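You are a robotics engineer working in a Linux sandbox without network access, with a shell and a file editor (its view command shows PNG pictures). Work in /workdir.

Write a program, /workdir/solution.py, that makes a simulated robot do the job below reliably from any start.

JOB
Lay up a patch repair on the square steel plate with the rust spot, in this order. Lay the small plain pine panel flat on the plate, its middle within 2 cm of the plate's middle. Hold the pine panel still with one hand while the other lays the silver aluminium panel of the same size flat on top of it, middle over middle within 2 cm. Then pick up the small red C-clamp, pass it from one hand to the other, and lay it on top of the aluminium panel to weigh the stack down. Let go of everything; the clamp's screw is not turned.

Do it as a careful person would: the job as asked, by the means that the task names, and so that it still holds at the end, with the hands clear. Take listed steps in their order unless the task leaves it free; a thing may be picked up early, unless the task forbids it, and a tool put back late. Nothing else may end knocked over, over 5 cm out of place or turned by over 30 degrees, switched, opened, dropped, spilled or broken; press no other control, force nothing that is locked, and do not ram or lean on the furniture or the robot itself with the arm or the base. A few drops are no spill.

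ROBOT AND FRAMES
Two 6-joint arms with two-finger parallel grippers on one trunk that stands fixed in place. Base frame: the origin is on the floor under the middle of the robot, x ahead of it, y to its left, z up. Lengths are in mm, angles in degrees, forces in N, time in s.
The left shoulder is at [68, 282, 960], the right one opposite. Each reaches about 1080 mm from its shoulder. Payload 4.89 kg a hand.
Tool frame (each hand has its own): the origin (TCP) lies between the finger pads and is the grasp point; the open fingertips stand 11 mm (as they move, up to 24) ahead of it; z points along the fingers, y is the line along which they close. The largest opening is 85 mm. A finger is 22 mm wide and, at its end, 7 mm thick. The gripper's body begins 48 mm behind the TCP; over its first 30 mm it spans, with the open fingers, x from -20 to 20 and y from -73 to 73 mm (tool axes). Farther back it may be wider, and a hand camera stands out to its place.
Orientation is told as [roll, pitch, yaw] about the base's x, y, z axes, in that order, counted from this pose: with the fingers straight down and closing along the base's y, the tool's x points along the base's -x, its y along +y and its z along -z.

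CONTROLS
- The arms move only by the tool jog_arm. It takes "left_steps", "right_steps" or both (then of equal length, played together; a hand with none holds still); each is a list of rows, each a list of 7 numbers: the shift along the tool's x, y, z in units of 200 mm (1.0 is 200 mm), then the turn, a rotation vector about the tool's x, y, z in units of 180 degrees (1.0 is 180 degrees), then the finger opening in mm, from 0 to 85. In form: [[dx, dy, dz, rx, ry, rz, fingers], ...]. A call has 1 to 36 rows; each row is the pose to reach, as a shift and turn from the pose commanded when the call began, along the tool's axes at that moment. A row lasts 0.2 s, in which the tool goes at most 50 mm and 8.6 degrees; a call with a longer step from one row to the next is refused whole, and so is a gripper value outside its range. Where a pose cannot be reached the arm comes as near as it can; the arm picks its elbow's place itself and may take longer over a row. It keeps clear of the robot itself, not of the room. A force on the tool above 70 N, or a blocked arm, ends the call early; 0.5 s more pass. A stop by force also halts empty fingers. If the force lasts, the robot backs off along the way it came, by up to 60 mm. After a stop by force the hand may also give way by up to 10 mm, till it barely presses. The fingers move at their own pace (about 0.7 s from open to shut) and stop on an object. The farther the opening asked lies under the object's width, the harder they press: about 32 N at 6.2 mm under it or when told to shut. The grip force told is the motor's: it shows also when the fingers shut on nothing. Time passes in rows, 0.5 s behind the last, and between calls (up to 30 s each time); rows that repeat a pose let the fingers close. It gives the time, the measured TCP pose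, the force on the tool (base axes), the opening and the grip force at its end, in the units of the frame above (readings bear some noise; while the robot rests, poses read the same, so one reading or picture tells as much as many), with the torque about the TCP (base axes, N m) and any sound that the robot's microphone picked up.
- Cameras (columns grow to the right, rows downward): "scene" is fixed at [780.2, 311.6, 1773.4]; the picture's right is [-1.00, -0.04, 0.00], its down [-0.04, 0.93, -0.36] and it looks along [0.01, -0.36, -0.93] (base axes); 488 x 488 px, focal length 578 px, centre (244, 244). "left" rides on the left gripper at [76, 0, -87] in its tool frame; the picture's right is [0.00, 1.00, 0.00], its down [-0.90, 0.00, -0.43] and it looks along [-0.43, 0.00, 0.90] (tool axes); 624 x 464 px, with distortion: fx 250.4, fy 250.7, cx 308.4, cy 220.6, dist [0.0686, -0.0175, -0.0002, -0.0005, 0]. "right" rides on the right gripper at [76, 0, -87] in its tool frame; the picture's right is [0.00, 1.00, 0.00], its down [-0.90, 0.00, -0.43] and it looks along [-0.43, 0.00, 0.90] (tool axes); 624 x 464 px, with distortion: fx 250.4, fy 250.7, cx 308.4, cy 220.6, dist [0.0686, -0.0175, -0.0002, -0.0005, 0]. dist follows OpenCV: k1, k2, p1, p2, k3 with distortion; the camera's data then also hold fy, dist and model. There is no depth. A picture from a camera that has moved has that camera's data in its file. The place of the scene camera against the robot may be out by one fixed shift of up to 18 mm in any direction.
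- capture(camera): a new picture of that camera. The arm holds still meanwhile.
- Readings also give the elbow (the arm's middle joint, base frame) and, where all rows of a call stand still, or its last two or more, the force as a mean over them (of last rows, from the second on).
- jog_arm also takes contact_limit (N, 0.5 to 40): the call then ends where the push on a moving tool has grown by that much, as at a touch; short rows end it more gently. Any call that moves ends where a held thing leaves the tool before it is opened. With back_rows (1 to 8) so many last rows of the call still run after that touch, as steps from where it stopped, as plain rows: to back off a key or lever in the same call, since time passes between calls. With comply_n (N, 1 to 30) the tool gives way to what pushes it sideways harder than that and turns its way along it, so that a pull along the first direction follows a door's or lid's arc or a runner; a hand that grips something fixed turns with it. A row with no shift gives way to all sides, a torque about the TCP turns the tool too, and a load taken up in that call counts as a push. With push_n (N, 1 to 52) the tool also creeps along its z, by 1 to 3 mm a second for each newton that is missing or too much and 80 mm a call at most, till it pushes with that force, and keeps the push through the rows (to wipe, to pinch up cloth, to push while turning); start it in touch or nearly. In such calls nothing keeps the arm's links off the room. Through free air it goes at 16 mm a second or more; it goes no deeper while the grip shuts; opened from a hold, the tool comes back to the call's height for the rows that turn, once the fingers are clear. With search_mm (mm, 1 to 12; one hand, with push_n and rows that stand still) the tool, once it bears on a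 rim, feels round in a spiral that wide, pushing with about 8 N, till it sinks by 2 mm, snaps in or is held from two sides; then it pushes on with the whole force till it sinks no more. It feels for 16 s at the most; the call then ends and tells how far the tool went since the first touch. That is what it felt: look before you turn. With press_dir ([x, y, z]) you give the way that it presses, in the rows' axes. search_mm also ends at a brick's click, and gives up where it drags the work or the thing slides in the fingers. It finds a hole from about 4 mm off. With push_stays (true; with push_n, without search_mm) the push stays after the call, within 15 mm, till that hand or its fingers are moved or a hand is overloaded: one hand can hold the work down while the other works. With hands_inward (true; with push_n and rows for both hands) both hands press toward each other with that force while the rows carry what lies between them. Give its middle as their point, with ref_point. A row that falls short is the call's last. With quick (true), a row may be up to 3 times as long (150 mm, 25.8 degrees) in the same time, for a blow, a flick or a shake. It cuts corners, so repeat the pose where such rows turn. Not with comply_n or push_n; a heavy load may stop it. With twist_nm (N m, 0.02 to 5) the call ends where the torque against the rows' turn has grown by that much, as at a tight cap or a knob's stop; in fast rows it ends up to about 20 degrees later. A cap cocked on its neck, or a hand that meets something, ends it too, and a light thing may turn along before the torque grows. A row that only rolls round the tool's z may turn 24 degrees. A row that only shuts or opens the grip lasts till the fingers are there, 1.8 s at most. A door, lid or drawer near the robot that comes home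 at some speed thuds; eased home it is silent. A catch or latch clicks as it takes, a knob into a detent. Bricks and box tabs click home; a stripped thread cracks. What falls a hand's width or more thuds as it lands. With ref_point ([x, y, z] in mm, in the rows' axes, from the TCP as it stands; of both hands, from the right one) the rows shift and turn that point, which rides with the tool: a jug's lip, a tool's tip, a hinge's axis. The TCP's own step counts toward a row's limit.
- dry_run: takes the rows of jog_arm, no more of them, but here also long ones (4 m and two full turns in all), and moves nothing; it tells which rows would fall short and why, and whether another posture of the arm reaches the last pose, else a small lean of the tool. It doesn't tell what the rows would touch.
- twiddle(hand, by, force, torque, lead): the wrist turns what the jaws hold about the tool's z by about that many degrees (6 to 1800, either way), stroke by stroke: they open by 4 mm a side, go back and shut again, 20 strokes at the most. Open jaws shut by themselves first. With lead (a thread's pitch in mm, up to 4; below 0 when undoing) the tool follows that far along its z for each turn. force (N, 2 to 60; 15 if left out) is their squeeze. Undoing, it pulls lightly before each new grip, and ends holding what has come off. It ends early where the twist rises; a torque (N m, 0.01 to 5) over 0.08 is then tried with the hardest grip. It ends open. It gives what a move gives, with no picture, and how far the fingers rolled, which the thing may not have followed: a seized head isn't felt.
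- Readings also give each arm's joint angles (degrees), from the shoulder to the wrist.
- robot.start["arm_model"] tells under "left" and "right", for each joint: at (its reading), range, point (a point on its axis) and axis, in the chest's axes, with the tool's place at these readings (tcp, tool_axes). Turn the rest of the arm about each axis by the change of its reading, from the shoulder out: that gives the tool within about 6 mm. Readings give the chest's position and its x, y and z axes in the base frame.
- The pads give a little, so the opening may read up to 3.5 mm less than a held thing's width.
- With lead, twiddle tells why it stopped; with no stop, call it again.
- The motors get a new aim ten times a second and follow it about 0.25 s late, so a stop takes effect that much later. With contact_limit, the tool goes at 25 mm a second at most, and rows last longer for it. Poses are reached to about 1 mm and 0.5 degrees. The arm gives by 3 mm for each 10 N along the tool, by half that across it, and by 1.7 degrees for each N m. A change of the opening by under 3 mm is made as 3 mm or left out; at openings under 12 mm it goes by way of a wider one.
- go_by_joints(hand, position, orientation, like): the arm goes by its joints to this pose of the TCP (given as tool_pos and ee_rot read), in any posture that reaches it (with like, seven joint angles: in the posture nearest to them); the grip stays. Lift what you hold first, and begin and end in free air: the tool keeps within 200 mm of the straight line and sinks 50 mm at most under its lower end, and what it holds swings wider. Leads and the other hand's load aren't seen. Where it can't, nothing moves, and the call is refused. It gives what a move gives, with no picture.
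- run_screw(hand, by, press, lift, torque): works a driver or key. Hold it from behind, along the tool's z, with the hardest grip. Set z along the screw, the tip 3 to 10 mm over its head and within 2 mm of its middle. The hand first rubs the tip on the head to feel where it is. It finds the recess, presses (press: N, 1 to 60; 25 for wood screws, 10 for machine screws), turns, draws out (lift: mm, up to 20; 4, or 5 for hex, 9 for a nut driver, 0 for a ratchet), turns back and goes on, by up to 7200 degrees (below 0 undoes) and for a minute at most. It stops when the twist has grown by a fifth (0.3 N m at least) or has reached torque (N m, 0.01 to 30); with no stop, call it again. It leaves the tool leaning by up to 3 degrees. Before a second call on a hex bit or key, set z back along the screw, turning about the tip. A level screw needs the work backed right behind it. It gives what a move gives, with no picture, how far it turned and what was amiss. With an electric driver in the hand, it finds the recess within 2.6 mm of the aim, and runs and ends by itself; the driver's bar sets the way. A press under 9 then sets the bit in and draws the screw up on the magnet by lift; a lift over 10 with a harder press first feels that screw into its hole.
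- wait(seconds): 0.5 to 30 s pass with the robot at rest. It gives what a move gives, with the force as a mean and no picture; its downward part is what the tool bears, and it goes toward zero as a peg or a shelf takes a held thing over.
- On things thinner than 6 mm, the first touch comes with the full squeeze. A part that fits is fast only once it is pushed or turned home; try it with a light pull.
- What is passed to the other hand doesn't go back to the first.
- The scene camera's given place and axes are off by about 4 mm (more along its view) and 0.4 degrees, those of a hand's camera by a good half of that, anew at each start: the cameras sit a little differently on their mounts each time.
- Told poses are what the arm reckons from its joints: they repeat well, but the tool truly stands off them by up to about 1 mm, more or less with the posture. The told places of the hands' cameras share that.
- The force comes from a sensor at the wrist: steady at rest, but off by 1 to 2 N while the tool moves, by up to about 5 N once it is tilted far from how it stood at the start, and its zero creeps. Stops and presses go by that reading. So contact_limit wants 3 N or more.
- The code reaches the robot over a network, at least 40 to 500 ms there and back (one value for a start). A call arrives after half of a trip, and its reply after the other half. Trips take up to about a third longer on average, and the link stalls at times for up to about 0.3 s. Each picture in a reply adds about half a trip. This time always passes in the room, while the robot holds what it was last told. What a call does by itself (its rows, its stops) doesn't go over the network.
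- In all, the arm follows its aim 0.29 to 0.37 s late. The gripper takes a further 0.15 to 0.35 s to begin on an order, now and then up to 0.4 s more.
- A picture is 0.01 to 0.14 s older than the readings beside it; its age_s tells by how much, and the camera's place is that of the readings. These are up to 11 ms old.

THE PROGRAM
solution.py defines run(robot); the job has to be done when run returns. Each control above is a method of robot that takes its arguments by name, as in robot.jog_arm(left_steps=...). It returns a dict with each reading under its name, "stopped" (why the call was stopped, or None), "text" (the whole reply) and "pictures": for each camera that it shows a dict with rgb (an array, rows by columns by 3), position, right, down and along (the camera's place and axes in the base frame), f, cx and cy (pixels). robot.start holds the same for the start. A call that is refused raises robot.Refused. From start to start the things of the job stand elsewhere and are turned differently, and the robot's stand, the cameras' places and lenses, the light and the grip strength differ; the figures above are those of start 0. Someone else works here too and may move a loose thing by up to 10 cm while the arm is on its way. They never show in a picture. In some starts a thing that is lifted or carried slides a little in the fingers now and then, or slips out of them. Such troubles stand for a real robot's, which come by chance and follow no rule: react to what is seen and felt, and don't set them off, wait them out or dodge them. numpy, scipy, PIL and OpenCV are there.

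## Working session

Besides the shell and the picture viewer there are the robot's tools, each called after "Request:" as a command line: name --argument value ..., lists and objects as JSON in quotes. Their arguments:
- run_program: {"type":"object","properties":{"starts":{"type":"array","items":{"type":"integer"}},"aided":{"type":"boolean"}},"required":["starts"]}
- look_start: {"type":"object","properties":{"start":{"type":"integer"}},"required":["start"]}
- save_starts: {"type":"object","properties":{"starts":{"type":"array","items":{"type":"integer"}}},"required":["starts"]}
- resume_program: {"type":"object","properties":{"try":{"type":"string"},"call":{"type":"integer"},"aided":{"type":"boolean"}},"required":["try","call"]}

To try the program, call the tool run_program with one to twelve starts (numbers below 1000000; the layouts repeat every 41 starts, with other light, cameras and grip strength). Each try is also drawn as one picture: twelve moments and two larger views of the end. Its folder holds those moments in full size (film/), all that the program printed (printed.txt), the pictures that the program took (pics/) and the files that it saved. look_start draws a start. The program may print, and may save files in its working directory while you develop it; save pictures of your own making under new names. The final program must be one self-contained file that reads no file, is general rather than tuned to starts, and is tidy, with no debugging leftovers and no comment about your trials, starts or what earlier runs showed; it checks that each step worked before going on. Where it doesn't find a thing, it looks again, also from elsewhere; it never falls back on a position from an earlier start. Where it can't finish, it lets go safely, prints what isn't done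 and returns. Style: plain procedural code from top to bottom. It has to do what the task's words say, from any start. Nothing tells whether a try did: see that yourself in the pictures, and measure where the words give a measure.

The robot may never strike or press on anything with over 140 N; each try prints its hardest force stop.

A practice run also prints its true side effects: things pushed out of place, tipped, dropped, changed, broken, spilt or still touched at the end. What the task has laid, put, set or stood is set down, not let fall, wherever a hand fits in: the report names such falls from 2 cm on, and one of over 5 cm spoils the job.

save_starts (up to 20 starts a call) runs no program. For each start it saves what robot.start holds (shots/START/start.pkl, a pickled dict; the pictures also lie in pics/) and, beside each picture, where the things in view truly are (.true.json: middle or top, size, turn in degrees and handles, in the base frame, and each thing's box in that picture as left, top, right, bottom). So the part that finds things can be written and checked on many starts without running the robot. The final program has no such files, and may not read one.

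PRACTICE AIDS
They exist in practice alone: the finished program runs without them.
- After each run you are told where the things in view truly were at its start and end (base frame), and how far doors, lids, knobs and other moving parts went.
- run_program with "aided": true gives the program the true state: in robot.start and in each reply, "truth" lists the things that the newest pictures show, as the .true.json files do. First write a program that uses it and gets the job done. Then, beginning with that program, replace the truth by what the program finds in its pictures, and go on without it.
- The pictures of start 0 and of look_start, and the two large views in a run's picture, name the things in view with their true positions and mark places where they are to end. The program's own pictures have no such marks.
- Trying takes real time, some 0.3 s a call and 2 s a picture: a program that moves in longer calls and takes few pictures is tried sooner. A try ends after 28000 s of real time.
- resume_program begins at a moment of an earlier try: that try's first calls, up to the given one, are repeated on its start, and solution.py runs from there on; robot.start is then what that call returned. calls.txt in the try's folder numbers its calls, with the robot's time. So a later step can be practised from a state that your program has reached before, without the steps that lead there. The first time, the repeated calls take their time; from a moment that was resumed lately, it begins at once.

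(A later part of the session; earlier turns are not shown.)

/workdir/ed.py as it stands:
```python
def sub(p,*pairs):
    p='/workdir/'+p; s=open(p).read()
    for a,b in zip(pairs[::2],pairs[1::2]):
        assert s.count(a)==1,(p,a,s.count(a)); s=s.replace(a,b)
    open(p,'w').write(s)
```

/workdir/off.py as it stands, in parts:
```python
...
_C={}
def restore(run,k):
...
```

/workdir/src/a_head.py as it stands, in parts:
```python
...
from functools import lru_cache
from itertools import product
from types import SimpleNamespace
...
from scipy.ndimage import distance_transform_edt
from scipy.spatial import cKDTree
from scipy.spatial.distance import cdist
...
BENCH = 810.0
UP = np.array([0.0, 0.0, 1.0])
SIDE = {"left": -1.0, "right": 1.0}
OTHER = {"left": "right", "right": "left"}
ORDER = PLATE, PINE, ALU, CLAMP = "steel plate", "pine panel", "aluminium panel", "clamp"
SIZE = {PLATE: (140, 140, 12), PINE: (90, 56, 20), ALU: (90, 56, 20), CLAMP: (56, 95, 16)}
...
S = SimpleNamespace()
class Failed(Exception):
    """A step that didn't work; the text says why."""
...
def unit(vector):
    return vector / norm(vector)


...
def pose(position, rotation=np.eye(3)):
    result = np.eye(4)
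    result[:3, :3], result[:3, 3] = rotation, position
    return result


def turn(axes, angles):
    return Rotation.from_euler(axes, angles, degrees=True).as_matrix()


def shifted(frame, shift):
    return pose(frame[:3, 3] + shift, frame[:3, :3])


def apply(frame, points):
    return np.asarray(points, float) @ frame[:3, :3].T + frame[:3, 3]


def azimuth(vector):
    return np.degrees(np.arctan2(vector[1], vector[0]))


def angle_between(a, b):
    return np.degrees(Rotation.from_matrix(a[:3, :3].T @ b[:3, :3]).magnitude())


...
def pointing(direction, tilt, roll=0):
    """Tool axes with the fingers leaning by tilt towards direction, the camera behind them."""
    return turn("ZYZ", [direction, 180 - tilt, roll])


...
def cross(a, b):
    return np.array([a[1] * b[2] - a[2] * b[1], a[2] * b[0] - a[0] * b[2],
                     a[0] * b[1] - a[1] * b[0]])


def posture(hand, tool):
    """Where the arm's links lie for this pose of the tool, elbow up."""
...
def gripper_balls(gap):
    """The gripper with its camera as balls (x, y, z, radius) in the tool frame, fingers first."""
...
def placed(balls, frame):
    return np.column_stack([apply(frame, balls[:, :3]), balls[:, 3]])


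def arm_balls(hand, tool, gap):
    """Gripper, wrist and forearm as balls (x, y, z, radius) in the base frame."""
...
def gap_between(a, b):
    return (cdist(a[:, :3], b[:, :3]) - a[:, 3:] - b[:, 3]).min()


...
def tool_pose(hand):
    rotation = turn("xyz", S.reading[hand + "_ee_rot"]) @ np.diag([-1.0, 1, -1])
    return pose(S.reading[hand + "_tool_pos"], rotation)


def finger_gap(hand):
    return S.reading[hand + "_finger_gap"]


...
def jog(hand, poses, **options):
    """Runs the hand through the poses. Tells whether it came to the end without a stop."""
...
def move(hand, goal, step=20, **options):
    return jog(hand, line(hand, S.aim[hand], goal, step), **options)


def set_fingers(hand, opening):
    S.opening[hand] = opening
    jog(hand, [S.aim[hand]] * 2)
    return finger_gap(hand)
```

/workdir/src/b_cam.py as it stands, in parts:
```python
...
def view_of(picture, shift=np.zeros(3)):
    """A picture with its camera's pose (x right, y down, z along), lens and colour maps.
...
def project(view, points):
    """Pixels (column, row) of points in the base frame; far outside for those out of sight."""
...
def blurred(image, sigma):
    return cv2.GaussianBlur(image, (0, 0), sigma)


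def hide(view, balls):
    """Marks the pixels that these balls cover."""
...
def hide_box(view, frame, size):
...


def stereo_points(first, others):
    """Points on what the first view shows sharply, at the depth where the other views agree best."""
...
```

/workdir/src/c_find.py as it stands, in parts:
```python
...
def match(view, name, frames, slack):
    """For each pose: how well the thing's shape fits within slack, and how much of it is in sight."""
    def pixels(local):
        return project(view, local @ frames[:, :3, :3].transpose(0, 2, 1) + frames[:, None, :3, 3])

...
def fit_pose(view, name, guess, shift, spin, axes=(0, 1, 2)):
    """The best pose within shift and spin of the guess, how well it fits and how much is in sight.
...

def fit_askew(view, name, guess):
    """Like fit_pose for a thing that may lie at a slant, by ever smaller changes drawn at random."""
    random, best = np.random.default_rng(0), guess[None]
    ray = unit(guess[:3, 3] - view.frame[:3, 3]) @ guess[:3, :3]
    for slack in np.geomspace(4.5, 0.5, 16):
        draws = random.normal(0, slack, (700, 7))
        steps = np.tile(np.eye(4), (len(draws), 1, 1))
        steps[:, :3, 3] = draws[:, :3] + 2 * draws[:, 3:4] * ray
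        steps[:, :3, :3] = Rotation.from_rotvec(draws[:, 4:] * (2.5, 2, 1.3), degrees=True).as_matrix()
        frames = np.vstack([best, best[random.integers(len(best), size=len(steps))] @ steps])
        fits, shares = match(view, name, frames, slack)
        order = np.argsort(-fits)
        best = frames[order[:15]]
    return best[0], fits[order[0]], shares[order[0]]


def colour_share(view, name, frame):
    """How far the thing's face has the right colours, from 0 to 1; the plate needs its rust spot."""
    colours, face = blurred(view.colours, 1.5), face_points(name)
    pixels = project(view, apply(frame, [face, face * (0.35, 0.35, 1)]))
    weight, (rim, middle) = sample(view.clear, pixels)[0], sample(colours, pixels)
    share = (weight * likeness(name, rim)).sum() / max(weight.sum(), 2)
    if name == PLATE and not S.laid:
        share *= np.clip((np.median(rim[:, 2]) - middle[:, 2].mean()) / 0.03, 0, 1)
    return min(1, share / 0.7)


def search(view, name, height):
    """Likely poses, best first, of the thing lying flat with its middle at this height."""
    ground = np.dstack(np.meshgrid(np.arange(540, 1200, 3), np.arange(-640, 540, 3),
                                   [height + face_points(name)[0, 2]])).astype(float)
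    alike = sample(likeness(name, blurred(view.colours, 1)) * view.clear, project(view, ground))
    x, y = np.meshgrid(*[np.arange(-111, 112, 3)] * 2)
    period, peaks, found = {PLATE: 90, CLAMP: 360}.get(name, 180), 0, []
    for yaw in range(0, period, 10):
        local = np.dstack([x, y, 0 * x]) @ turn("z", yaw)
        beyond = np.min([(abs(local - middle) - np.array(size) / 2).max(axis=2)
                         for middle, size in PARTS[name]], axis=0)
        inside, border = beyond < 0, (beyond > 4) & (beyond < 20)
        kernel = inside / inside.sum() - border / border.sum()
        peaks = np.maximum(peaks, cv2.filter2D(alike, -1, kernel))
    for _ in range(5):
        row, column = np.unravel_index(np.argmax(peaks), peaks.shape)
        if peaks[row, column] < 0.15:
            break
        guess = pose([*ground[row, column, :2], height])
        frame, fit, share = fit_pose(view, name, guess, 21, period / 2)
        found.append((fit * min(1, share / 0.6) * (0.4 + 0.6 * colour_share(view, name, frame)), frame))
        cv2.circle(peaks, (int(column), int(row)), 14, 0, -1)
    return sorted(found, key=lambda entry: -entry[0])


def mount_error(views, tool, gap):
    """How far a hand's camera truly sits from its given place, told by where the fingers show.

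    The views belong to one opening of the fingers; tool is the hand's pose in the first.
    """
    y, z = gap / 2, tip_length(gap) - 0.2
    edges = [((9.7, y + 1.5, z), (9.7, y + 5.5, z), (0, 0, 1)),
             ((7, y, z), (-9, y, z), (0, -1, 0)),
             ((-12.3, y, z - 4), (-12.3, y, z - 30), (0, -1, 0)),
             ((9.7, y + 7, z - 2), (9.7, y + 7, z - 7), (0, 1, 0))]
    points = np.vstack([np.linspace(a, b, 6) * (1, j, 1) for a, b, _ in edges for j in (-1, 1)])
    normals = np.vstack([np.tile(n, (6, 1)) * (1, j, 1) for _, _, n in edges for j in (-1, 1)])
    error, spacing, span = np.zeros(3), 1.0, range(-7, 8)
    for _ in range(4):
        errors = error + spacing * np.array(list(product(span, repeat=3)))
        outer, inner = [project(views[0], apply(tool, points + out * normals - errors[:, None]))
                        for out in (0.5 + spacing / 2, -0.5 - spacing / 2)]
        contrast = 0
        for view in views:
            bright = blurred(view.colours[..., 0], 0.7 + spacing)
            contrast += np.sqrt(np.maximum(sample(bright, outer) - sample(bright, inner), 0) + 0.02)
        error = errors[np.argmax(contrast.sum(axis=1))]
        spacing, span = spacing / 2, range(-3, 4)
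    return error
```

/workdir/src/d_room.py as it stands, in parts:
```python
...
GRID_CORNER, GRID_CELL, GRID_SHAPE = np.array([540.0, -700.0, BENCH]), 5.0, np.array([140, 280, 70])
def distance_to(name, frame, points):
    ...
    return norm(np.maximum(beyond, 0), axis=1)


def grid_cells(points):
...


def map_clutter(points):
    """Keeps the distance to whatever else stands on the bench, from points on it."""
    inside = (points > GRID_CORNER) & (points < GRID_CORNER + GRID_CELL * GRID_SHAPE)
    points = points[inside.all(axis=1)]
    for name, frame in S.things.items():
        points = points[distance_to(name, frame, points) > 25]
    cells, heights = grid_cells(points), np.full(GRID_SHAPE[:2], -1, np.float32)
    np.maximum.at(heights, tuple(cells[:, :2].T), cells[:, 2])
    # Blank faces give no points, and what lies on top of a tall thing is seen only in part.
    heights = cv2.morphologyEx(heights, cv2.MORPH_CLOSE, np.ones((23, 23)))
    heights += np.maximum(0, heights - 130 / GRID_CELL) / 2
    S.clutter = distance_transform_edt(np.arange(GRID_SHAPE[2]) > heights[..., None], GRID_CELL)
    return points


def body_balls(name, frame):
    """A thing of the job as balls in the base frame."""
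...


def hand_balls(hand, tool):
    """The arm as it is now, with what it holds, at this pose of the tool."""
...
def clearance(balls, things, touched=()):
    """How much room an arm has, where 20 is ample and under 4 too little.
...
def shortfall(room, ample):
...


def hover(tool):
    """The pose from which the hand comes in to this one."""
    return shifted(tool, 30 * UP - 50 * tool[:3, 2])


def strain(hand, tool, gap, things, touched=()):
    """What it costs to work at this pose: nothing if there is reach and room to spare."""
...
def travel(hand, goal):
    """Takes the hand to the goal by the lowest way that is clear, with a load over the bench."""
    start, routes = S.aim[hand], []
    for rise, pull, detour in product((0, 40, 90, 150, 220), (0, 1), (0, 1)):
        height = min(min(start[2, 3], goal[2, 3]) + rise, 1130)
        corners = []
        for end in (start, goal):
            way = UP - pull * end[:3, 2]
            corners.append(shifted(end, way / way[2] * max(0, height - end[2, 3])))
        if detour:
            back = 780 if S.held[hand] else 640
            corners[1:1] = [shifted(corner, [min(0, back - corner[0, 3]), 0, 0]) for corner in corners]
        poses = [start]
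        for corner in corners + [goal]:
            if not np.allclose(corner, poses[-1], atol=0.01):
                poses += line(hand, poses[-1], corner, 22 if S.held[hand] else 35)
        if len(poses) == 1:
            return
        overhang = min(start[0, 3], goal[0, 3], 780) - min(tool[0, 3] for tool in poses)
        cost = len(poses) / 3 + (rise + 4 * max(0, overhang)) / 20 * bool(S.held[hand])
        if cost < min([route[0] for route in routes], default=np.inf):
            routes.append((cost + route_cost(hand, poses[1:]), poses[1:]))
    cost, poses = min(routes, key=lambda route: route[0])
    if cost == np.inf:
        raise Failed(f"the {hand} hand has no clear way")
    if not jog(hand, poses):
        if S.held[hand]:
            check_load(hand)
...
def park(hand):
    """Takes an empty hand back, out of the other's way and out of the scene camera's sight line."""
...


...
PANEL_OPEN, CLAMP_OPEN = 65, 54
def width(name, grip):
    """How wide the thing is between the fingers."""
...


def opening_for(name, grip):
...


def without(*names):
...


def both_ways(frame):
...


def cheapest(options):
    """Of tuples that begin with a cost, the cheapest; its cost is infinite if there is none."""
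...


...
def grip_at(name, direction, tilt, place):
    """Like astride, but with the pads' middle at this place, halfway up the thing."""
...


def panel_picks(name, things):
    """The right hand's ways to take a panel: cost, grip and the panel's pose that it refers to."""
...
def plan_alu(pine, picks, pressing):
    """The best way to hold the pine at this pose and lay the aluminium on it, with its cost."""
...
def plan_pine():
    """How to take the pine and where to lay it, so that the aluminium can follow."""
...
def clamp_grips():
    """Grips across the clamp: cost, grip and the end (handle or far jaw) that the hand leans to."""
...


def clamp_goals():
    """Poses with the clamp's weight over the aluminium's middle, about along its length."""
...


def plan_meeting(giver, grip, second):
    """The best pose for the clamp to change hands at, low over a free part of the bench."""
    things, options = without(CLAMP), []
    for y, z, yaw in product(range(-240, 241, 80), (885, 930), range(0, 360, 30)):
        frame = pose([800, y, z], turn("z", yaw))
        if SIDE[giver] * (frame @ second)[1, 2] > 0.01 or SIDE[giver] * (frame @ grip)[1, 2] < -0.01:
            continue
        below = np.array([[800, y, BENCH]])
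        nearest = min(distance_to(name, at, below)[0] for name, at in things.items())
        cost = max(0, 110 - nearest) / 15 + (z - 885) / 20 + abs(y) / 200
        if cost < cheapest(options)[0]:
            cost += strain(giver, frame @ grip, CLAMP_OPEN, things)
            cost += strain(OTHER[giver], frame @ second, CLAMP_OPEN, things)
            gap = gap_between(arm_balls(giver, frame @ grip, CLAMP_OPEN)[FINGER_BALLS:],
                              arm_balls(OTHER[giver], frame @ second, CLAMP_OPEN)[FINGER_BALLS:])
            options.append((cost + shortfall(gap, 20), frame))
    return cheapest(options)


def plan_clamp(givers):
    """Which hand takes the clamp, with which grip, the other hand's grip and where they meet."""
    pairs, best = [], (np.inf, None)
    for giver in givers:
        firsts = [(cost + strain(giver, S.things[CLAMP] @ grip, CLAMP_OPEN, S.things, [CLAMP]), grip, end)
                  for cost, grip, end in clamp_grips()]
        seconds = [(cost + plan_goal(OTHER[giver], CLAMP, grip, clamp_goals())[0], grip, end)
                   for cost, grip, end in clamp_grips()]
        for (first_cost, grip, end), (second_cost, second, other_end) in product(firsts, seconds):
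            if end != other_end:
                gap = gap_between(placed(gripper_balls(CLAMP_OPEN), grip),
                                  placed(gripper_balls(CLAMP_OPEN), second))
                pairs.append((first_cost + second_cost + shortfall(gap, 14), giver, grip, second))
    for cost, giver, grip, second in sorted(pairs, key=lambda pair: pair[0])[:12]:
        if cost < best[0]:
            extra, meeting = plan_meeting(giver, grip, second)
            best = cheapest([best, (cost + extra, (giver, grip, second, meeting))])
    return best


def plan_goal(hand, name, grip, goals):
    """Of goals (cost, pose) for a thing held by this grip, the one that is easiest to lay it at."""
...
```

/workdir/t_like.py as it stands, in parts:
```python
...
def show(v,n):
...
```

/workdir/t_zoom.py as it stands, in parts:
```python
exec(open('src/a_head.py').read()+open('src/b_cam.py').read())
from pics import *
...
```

View /workdir/view/a.png

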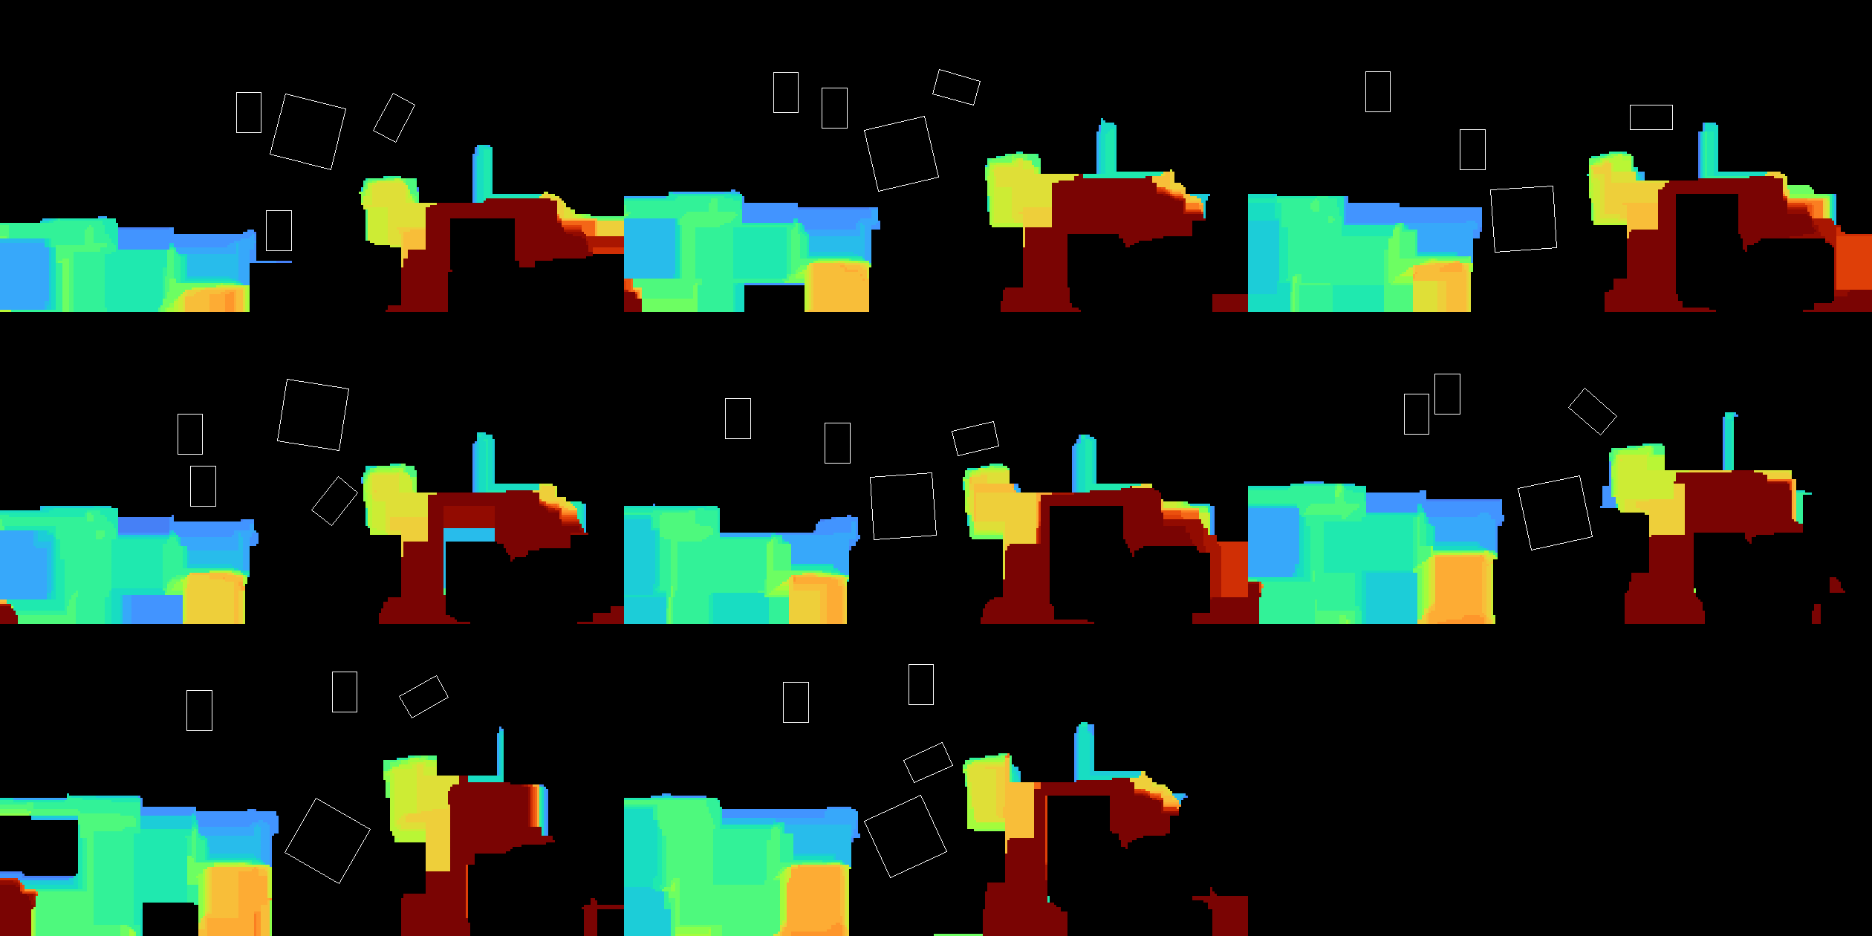

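```bash
cd /workdir && cp -r src src_v2 && python3 - <<'E'
from ed import sub
sub('src/a_head.py','from scipy.spatial import cKDTree','from scipy.optimize import linprog\nfrom scipy.spatial import cKDTree')
sub('src/d_room.py','''    # Blank faces give no points, and what lies on top of a tall thing is seen only in part.
    heights = cv2.morphologyEx(heights, cv2.MORPH_CLOSE, np.ones((23, 23)))
    heights += np.maximum(0, heights - 130 / GRID_CELL) / 2
''','''    # What lies behind a tall thing or on top of it can't be seen well, so it counts as taken.
    tall = np.where(heights > 140 / GRID_CELL, 1.5 * heights - 60 / GRID_CELL, -1)
    heights = np.maximum(heights, np.maximum.accumulate(tall, axis=0))
''','''    for name, frame in S.things.items():
        points = points[distance_to(name, frame, points) > 25]
''','''    for name, frame in S.things.items():
        points = points[distance_to(name, frame, points) > 20]
''',
'''def hover(tool):
    """The pose from which the hand comes in to this one."""
    return shifted(tool, 30 * UP - 50 * tool[:3, 2])
''','''def hover(tool, loaded=False):
    """The pose from which the hand comes in to this one; a load is kept lower."""
    return shifted(tool, 30 * UP - (10 if loaded else 50) * tool[:3, 2])
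''',
'product((0, 40, 90, 150, 220), (0, 1), (0, 1))','product((0, 20, 45, 80, 140, 220), (0, 1), (0, 1))',
"(rise + 4 * max(0, overhang)) / 20 * bool","(rise + 3 * max(0, overhang)) / 8 * bool",
"(885, 930)","(860, 905)","(z - 885) / 20","(z - 860) / 15")
s=open('src/c_find.py').read()
i,j=s.index('def fit_askew'),s.index('def colour_share')
s=s[:i]+s[j:]
open('src/c_find.py','w').write(s)
sub('src/c_find.py','"""Likely poses, best first, of the thing lying flat with its middle at this height."""','"""Likely poses of the thing, lying flat with its middle at this height."""',
'''        frame, fit, share = fit_pose(view, name, guess, 21, period / 2)
        found.append((fit * min(1, share / 0.6) * (0.4 + 0.6 * colour_share(view, name, frame)), frame))
''','''        found.append(fit_pose(view, name, guess, 21, period / 2)[0])
''','    return sorted(found, key=lambda entry: -entry[0])\n','    return found\n')
E
cat > src/e_look.py <<'E'


# ---------------------------------------------------------------- looking

SURE = {PLATE: 0.5, PINE: 0.45, ALU: 0.45, CLAMP: 0.44}


def snap(camera):
    picture = S.robot.capture(camera=camera)["pictures"][camera]
    if camera == "scene":
        return view_of(picture)
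    return view_of(picture, tool_pose(camera)[:3, :3] @ S.mount[camera])


def carried(hand):
    return tool_pose(hand) @ inv(S.held[hand][1])


def mask(view, name, position):
    """Marks what may stand between the camera and a thing at this position."""
    view.clear[:], eye = 1, view.frame[:3, 3]
    others = without(name)
    for hand in SIDE:
        balls = arm_balls(hand, tool_pose(hand), finger_gap(hand))
        hide(view, balls[norm(balls[:, :3] - eye, axis=1) < norm(position - eye) + 30])
        if S.held[hand] and S.held[hand][0] != name:
            others[S.held[hand][0]] = carried(hand)
    for other, frame in others.items():
        if frame[2, 3] > position[2] + 8:
            hide_box(view, frame, SIZE[other])


def confirm(view, name, guess, shift, spin, axes=(0, 1, 2)):
    """The thing's pose if the view shows it near the guess, else None."""
    mask(view, name, guess[:3, 3])
    frame, fit, share = fit_pose(view, name, guess, shift, spin, axes)
    return frame if share > 0.25 and fit > SURE[name] * 1.1 * share / (share + 0.1) else None


def ground_under(name, points):
    """The height at these places of the bench and of the things set down before this one."""
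    heights = np.full(len(points), BENCH)
    for other, frame in takewhile(lambda entry: entry[0] != name, S.things.items()):
        half, normal = np.array(SIZE[other]) / 2, frame[:3, 2]
        rise = (half[2] - (points - frame[:3, 3]) @ normal) / normal[2]
        over = distance_to(other, frame, points + rise[:, None] * UP) < 0.1
        heights = np.maximum(heights, over * (points[:, 2] + rise))
    return heights


def settled(name, frame, lean=(0, 0)):
    """The pose in which the thing rests at this place, if its weight acts this far off its middle."""
    x, y, z = np.array(SIZE[name]) / 2
    underside = apply(frame, list(product(np.linspace(-x, x, 19), np.linspace(-y, y, 19), [-z])))
    places = np.column_stack([underside[:, :2] - frame[:2, 3], np.ones(len(underside))])
    plane = linprog([*lean, 1], -places, -ground_under(name, underside), bounds=(None, None)).x
    normal = unit(np.append(-plane[:2], 1))
    along = unit(frame[:3, 0] - (frame[:3, 0] @ normal) * normal)
    return pose([*frame[:2, 3], plane[2] + z / normal[2]], np.column_stack([along, cross(normal, along), normal]))


def measure(view, name, guess):
    """How well the view shows the thing resting near the guess (1 is sure), and its pose there."""
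    guess, options = settled(name, guess), []
    mask(view, name, guess[:3, 3])
    rough, start = fit_pose(view, name, guess, 24, 12)[0], None
    for lean in ((0, 0), (8, 0), (-8, 0), (0, 8), (0, -8)):
        frame = settled(name, rough, lean)
        if start is None or not np.allclose(frame, start, atol=0.01):
            start = frame
            frame = settled(name, fit_pose(view, name, frame, 12, 9)[0], lean)
            frame, fit, share = fit_pose(view, name, frame, 4, 3)
            options.append((fit / SURE[name] * min(1, share / 0.35), frame))
    quality, frame = max(options, key=lambda option: option[0])
    taken = any(norm(frame[:3, 3] - at[:3, 3]) < 14 for at in without(name).values())
    return (not taken) * quality * min(1, 0.4 + colour_share(view, name, frame)), frame


def candidates(view, name):
    """Likely poses, best first, of the thing lying anywhere in the view."""
    half, found = SIZE[name][2] / 2, []
    middles = np.array([frame[:3, 3] for frame in S.things.values()] + [np.zeros(3)])
    for top in set(ground_under(name, middles).round()):
        mask(view, name, np.array([800, 0, BENCH + 999]))
        found += [measure(view, name, frame) for frame in search(view, name, top + half)]
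    return [frame for quality, frame in sorted(found, key=lambda entry: -entry[0]) if quality > 0.55]


def look(position):
    """A close view of this place from the empty hand that gets there best."""
    options = []
    for hand, direction, tilt in product(SIDE, (0, -25, 25, -50, 50), (0, 15, 30, 45)):
        rotation = pointing(direction, tilt)
        tool = pose(position - rotation @ (55, 0, 165), rotation)
        arm = posture(hand, tool)
        if arm.reachable and arm.stretch < 795 and not S.held[hand]:
            cost = shortfall(clearance(arm_balls(hand, tool, 85), S.things) - 15, 25)
            cost += tilt / 15 + abs(direction) / 40 + SIDE[hand] * (position[1] - 50) / 150
            options.append((cost + norm(tool[:3, 3] - S.aim[hand][:3, 3]) / 400, (hand, tool)))
    cost, choice = cheapest(options)
    return None if cost == np.inf else look_from(*choice)


def look_from(hand, tool, opening=85):
    park(OTHER[hand])
    S.opening[hand] = opening
    travel(hand, tool)
    return snap(hand)


def guesses(name):
    """Where to look for a thing: where it was, then where wider views show something like it."""
    if name in S.things:
        yield S.things[name]
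    for hand in SIDE:
        park(hand)
    yield from candidates(snap("scene"), name)[:2]
    for hand, y in (("right", -120), ("right", -380), ("left", 180)):
        yield from candidates(look_from(hand, pose([740, y, 1060], pointing(0, 5))), name)[:2]


def locate(name):
    """Finds the thing and measures its pose from close by."""
    for guess in guesses(name):
        for _ in range(2):
            view = look(guess[:3, 3])
            if view is None:
                break
            quality, frame = measure(view, name, guess)
            if quality > 1:
                S.things[name] = frame
                return
            found = candidates(view, name)
            if not found:
                break
            guess = found[0]
    raise Failed(f"the {name} is not to be found")


def survey():
    """Checks where the hands' cameras sit, and gives points on what stands on the bench."""
    points = []
    for hand, y_near, y_wide in (("left", 40, 170), ("right", -200, -250)):
        view = look_from(hand, pose([666, y_near, 983], pointing(0, 0)))
        S.mount[hand] = mount_error(view, tool_pose(hand), finger_gap(hand))
        views = []
        for shift in ((45, 0, 21), (0, 0, 0), (0, 50, 0)):
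            views.append(look_from(hand, pose([730, y_wide, 1085], pointing(0, 36)) @ pose(shift), 0))
            hide(views[-1], placed(gripper_balls(0), tool_pose(hand)))
        points.append(stereo_points(views[1], views[::2]))
    points = np.vstack(points)
    return points[points[:, 2] > BENCH + 23]
E
python3 - <<'E'
from ed import sub
sub('src/a_head.py','from itertools import product','from itertools import product, takewhile')
sub('src/c_find.py','''def mount_error(views, tool, gap):
    """How far a hand's camera truly sits from its given place, told by where the fingers show.

    The views belong to one opening of the fingers; tool is the hand's pose in the first.
    """
''','''def mount_error(view, tool, gap):
    """How far a hand's camera truly sits from its given place, told by where the fingers show."""
''','project(views[0],','project(view,','''        contrast = 0
        for view in views:
            bright = blurred(view.colours[..., 0], 0.7 + spacing)
            contrast += np.sqrt(''','''        bright = blurred(view.colours[..., 0], 0.7 + spacing)
        contrast = np.sqrt(''')
E
cat > t8.py <<'E'
from off import *
import off,collections
R=collections.defaultdict(list)
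for path in sorted(glob.glob('/workdir/runs/0[01]*/log.pkl')):
    if '015' in path: continue
    restore(path,0)
    for k in range(len(off._C[path][0])):
        e,v=restore(path,k)
        if e['cam']=='scene': continue
        for n,g,sh,sp,ax in e['calls'][:1]:
            t=e['truth'].get(n)
            if t is None or sh!=24 or t['tilt']>2 or norm(g[:3,3]-t['centre'])>20: continue
            if any(norm(np.subtract(u['centre'],t['centre'])[:2])<40 and u['centre'][2]>t['centre'][2] for m,u in e['truth'].items() if m!=n) and n!=PLATE: continue
            F=pose(t['centre'],turn('z',t['yaw'])); mask(v,n,F[:3,3])
            R[n].append((colour_share(v,n,F),colour_share(v,{PINE:ALU,ALU:PINE}.get(n,n),F)))
np.set_printoptions(precision=2)
for n,a in R.items(): a=np.array(a); print(n,len(a),np.sort(a[:,0])[:6],np.sort(a[:,1])[-4:])
E
OMP_NUM_THREADS=1 python3 t8.py; sed -n 1,40p t_search.py
```

```text
steel plate 54 [0.   0.   0.   0.58 0.69 0.88] [1. 1. 1. 1.]
pine panel 47 [0.46 0.47 0.49 0.52 0.64 0.68] [0.15 0.16 0.17 0.18]
aluminium panel 44 [1. 1. 1. 1. 1. 1.] [0. 0. 0. 0.]
clamp 49 [1 1 1 1 1 1] [1 1 1 1]
from t_find import *
import sys
S.laid=set()
np.set_printoptions(precision=1,suppress=True,linewidth=170)
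H={PLATE:816,PINE:820,ALU:820,CLAMP:818}; R={}
def do(tag,v,T,tol):
    for n,t in T.items():
        t0=time.time(); f=search(v,n,H[n]); dt=time.time()-t0
        vis=match(v,n,pose(t['centre'],turn('z',t['yaw']))[None],2)[1][0]
        good=[(q,e) for q,F in f for e in [err(n,F,t)] if norm(e[:2])<tol and abs(e[2])<6]
        bad=[(q,e) for q,F in f for e in [err(n,F,t)] if not(norm(e[:2])<tol and abs(e[2])<6)]
        q,e=good[0] if good else (0,np.zeros(3)); b,eb=bad[0] if bad else (0,0)
        R.setdefault((tag[0],n),[]).append((q,b,vis,dt,*e))
        if (vis>.8 and q<=b and tag[0]!='hove') or b>.5: print(tag,n,'q %.2f bad %.2f vis %.2f'%(q,b,vis),eb)
if sys.argv[1]=='scene':
  for s,st,T in start_pics(): do(('scene',s),view_of(st['pictures']['scene']),T,32)
else:
  for s,d in D.items():
    T={NAMES[t['name']]:t for t in d['start']['truth'] if t['name'] in NAMES}
    M={h:mount_error([view_of(d['start']['pictures'][h])],pose(d['start'][h+'_tool_pos'],np.diag([-1.,1,-1])),85.2)*(s!=0) for h in SIDE}
    for k,c in enumerate(d['caps']):
        if k in (0,2,4,5,6,9): do((c['tag'][:4],s,k),mk(c,M[c['hand']]),T,10)
for k,a in R.items():
    a=np.array(a); g=(a[:,2]>.8)
    print(k,(a[g,0]>a[g,1]).sum(),'of',g.sum(),'good q',np.percentile(a[g,0],[0,10,50])*100,'bad',np.percentile(a[:,1],[50,90,100])*100,'dt %.2f'%a[:,3].mean(),'err',a[g,4:].mean(0),a[g,4:].std(0))
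```

```bash
cd /workdir && python3 - <<'E'
from ed import sub
sub('src/e_look.py','min(1, 0.4 + colour_share(view, name, frame))','min(1, 0.3 + 0.7 * colour_share(view, name, frame))')
sub('src/c_find.py','if name == PLATE and not S.laid:','if name == PLATE and PLATE not in S.things:','min(1, share / 0.7)','min(1, share / 0.32)')
E
cat > src/f_job.py <<'E'


# ---------------------------------------------------------------- handling

def back_out(hand):
    move(hand, hover(S.aim[hand], S.held[hand]), 12)


def come_in(hand, tool, slack):
    """Moves in from the hover, feeling its way; backs out if it is stopped more than slack short."""
    move(hand, hover(tool))
    move(hand, tool, 5, contact_limit=6)
    if norm(tool_pose(hand)[:3, 3] - tool[:3, 3]) > slack:
        back_out(hand)
        raise Failed(f"something was in the {hand} hand's way")


def sighted(view, name, frame):
    """The thing's pose as the view shows it, near where it should be."""
    frame = confirm(view, name, frame, 12, 9)
    if frame is None:
        raise Failed(f"the {name} is not where it was")
    return frame


def let_go(hand, opening):
    S.held[hand] = None
    set_fingers(hand, opening)
    back_out(hand)


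def take_hold(hand, name, frame, grip):
    """Grips a thing that lies at about this pose, and gives the pose that it has in the fingers."""
    S.opening[hand] = opening_for(name, grip)
    travel(hand, hover(frame @ grip))
    frame = sighted(snap(hand), name, frame)
    come_in(hand, frame @ grip, 7)
    seen = confirm(snap(hand), name, frame, 6, 3, (0, 1, 2, 2))
    if seen is None:
        back_out(hand)
        raise Failed(f"the {name} moved as the hand came")
    S.bias[hand] = np.clip((seen[:3, 3] - frame[:3, 3]) @ S.aim[hand][:3, :3], -2, 2)
    if abs(set_fingers(hand, width(name, grip) - 10) - width(name, grip)) > 4:
        let_go(hand, opening_for(name, grip))
        raise Failed(f"the {hand} hand didn't get hold of the {name}")
    return frame


def check_load(hand):
    """Makes sure that the hand still has its load; if not, it is looked for below the hand."""
    name, grip = S.held[hand]
    if abs(finger_gap(hand) - width(name, grip)) > 5 or "left the tool" in str(S.reading["stopped"]):
        frame = carried(hand)
        S.things[name] = settled(name, pose(frame[:3, 3], turn("z", azimuth(frame[:3, 0]))))
        let_go(hand, opening_for(name, grip))
        raise Failed(f"the {name} slipped out of the {hand} hand")


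def pick(hand, name, frame, grip):
    park(OTHER[hand])
    frame = take_hold(hand, name, frame, grip)
    S.held[hand] = name, inv(frame) @ tool_pose(hand)
    del S.things[name]
    move(hand, shifted(S.aim[hand], 35 * UP), 10)
    check_load(hand)


def check_seat(hand, view):
    """Measures how the load sits in the fingers now; it can slide and turn between the pads."""
    check_load(hand)
    name, grip = S.held[hand]
    closing = int(np.argmax(abs(grip[:3, 1])))
    bias = S.aim[hand][:3, :3] @ S.bias[hand]
    frame = shifted(carried(hand), bias)
    mask(view, name, frame[:3, 3])
    seen, fit, _ = fit_pose(view, name, frame, 14, 15, (1 - closing, 2, closing))
    fit -= 0.004 * (norm(seen[:3, 3] - frame[:3, 3]) + angle_between(seen, frame))
    if fit > max(SURE[name] - 0.12, match(view, name, frame[None], 1)[0][0] + 0.08):
        S.held[hand] = name, inv(shifted(seen, -bias)) @ tool_pose(hand)


def lay(hand, goal, support=None):
    """Lays the load down at the goal, which follows the support as the hand's camera shows it.

    The fingers open only when the load has touched down and is seen to be at the goal.
    """
    name, grip = S.held[hand]
    travel(hand, hover(goal @ grip, True))
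    view = snap(hand)
    check_seat(hand, view)
    if support:
        seen = sighted(view, support, S.things[support])
        goal = seen @ inv(S.things[support]) @ goal
        S.things[support] = seen
    for _ in range(3):
        tool = goal @ S.held[hand][1]
        move(hand, shifted(tool, 22 * UP), 10)
        if move(hand, shifted(tool, 6 * UP), 2.5, contact_limit=6):
            touched = not move(hand, shifted(tool, -5 * UP), 1, contact_limit=4)
        else:
            touched = True
        check_seat(hand, snap(hand))
        if touched and norm(carried(hand)[:3, 3] - goal[:3, 3]) < 3.5:
            S.things[name] = goal
            return let_go(hand, opening_for(name, grip))
        back_out(hand)
        check_load(hand)
    raise Failed(f"the {name} doesn't come to rest where it should")


def free_place(hand, avoid=()):
    """The best pose on a free part of the bench for the hand's load, clear of these balls."""
    name, grip = S.held[hand]
    now, goals = carried(hand), []
    for x, y, spin in product((800, 850), range(-480, 321, 40), (0, -45, 45, -90, 90)):
        goal = pose([x, y, BENCH + SIZE[name][2] / 2], turn("z", azimuth(now[:3, 0]) + spin))
        body = body_balls(name, goal)
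        room = min([S.clutter[tuple(grid_cells(body[:, :3]).T)].min()]
                   + [distance_to(other, at, body[:, :3]).min() for other, at in S.things.items()])
        cost = shortfall(room / 2 - 10, 30) + abs(spin) / 30 + norm(goal[:3, 3] - now[:3, 3]) / 100
        for balls in avoid if cost < np.inf else ():
            cost += shortfall(gap_between(hand_balls(hand, hover(goal @ grip, True)), balls) / 3, 30)
        goals.append((cost, goal))
    cost, goal = plan_goal(hand, name, grip, [entry for entry in goals if entry[0] < np.inf])
    if cost == np.inf:
        raise Failed(f"there is no free place for the {name}")
    return goal


def put_aside(name, hands=tuple(SIDE)):
    """Lays a thing that is in the way, or can't be taken as it has to be, where it has more room."""
    places = (0,) if name == CLAMP else (0, -18, 18, -36, 36)
    grips = [(abs(place) / 9 + abs(tilt) / 30, grip_at(name, direction, tilt, place))
             for direction, tilt, place in product((0, 180), range(-45, 61, 15), places)]
    if name == CLAMP:
        grips += [(cost, grip) for cost, grip, _ in clamp_grips()]
    grips += [(cost + 8, shifted(grip, (SIZE[name][2] - 9) * UP)) for cost, grip in grips]
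    frame = S.things[name]
    cost, choice = cheapest((cost + strain(hand, frame @ grip, opening_for(name, grip), S.things, [name]),
                             (hand, grip)) for hand in hands for cost, grip in grips)
    S.put_aside.add(name)
    if cost == np.inf:
        raise Failed(f"the {name} is out of reach")
    hand, grip = choice
    pick(hand, name, frame, grip)
    lay(hand, free_place(hand, [body_balls(name, frame)]))


def empty_hands():
    """Lays whatever is still held on a free part of the bench, else straight down where it is."""
    for hand in SIDE:
        tried = []
        for _ in range(3):
            with suppress(Failed):
                if S.held[hand]:
                    check_load(hand)
                    park(OTHER[hand])
                    goal = free_place(hand, tried)
                    tried.append(body_balls(S.held[hand][0], goal))
                    lay(hand, goal)
        if S.held[hand]:
            name, grip = S.held[hand]
            move(hand, shifted(S.aim[hand], (BENCH - carried(hand)[2, 3]) * UP), 3, contact_limit=4)
            S.things[name] = carried(hand)
            let_go(hand, opening_for(name, grip))


# ---------------------------------------------------------------- the job

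def lay_pine():
    cost, plan = plan_pine()
    if cost == np.inf:
        return put_aside(min((PINE, ALU), key=lambda name: (name in S.put_aside, len(panel_picks(name, S.things)))))
    source, grip, goal = plan
    pick("right", PINE, source, grip)
    lay("right", goal, PLATE)
    S.laid.append(PINE)


def press_on(frame, holder):
    """Presses the left hand's shut fingers on the pine, and gives the pine's pose."""
    S.opening["left"] = 0
    travel("left", hover(frame @ holder))
    frame = sighted(snap("left"), PINE, frame)
    tool = frame @ holder
    come_in("left", shifted(tool, 5 * UP), 3)
    if move("left", shifted(tool, -8 * UP), 1, contact_limit=4):
        back_out("left")
        raise Failed("the left hand missed the pine panel")
    down = [float(part) for part in -tool[2, :3]]
    jog("left", [S.aim["left"]] * 4, push_n=8, press_dir=down, push_stays=True)
    return frame


def lay_aluminium():
    picks = panel_picks(ALU, S.things)
    cost, plan = cheapest(plan_alu(pine, picks, pressing)
                          for pine in both_ways(S.things[PINE]) for pressing in (False, True))
    if cost == np.inf and ALU not in S.put_aside:
        return put_aside(ALU)
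    if cost == np.inf:
        S.laid.clear()
        S.put_aside.clear()
        raise Failed("both hands can't get at the pine panel as it lies")
    pick("right", ALU, plan.source, plan.grip)
    holder = plan.pine @ plan.holder
    aside = free_place("right", [arm_balls("left", at, PANEL_OPEN) for at in (holder, hover(holder))])
    travel("right", hover(aside @ plan.grip, True))
    if plan.pressing:
        pine = press_on(plan.pine, plan.holder)
    else:
        pine = take_hold("left", PINE, plan.pine, plan.holder)
    S.things[PINE] = pine
    try:
        lay("right", pine @ plan.alu)
        S.laid.append(ALU)
    finally:
        with suppress(Failed):
            travel("right", hover(aside @ plan.grip, S.held["right"]))
        let_go("left", 0 if plan.pressing else PANEL_OPEN)


def pass_clamp(giver, grip, second, meeting):
    """The giver picks the clamp up and passes it to the other hand."""
    taker = OTHER[giver]
    pick(giver, CLAMP, S.things[CLAMP], grip)
    travel(giver, meeting @ grip)
    check_seat(giver, snap(giver))
    frame = take_hold(taker, CLAMP, carried(giver), second)
    check_load(giver)
    S.held[taker], S.taker = (CLAMP, inv(frame) @ tool_pose(taker)), taker
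    let_go(giver, opening_for(CLAMP, grip))
    park(giver)
    check_load(taker)


def lay_clamp():
    """Passes the clamp and lays it; once passed, it stays with the hand that took it."""
    if S.taker:
        cost, grip = cheapest((cost + strain(S.taker, S.things[CLAMP] @ grip, CLAMP_OPEN, S.things, [CLAMP])
                               + plan_goal(S.taker, CLAMP, grip, clamp_goals())[0], grip)
                              for cost, grip, _ in clamp_grips())
        if cost == np.inf:
            return put_aside(CLAMP, [S.taker])
        pick(S.taker, CLAMP, S.things[CLAMP], grip)
    else:
        cost, plan = plan_clamp()
        if cost == np.inf or cost > 15 and CLAMP not in S.put_aside:
            return put_aside(CLAMP)
        pass_clamp(*plan)
    cost, goal = plan_goal(S.taker, CLAMP, S.held[S.taker][1], clamp_goals())
    if cost == np.inf:
        raise Failed("the clamp can't be laid on the stack with this grip")
    lay(S.taker, goal, ALU)
    S.laid.append(CLAMP)


def offset(name, below):
    """Where a thing's middle is, counted from where it would be if it lay right on the other."""
    return S.things[name][:3, 3] - S.things[below][:3, 3] - (SIZE[name][2] + SIZE[below][2]) / 2 * UP


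def take_stock(names):
    """Measures these things anew, and counts as laid only what lies well on the one below.

    The plate comes first, then the rest from the top down; a covered panel is taken as unchanged.
    """
    for name in [PLATE] + list(S.things)[:0:-1] + [name for name in ORDER if name not in S.things]:
        covered = name in S.things and any(norm(offset(other, name)) < 30 for other in without(name))
        if name in names and (name == PLATE or not covered or abs(0)):
            locate(name)
    for count, name in enumerate(S.laid):
        off = offset(name, ORDER[count])
        if abs(off[2]) > 3 or norm(off) > (24 if name == CLAMP else 17.5) or S.things[name][2, 2] < 0.995:
            print(f"The {name} doesn't lie well on the {ORDER[count]}.")
            del S.laid[count:]
E
python3 - <<'E'
from ed import sub
sub('src/d_room.py','def plan_clamp(givers):','def plan_clamp():','for giver in givers:','for giver in SIDE:')
E
```

```text
(no output)
```

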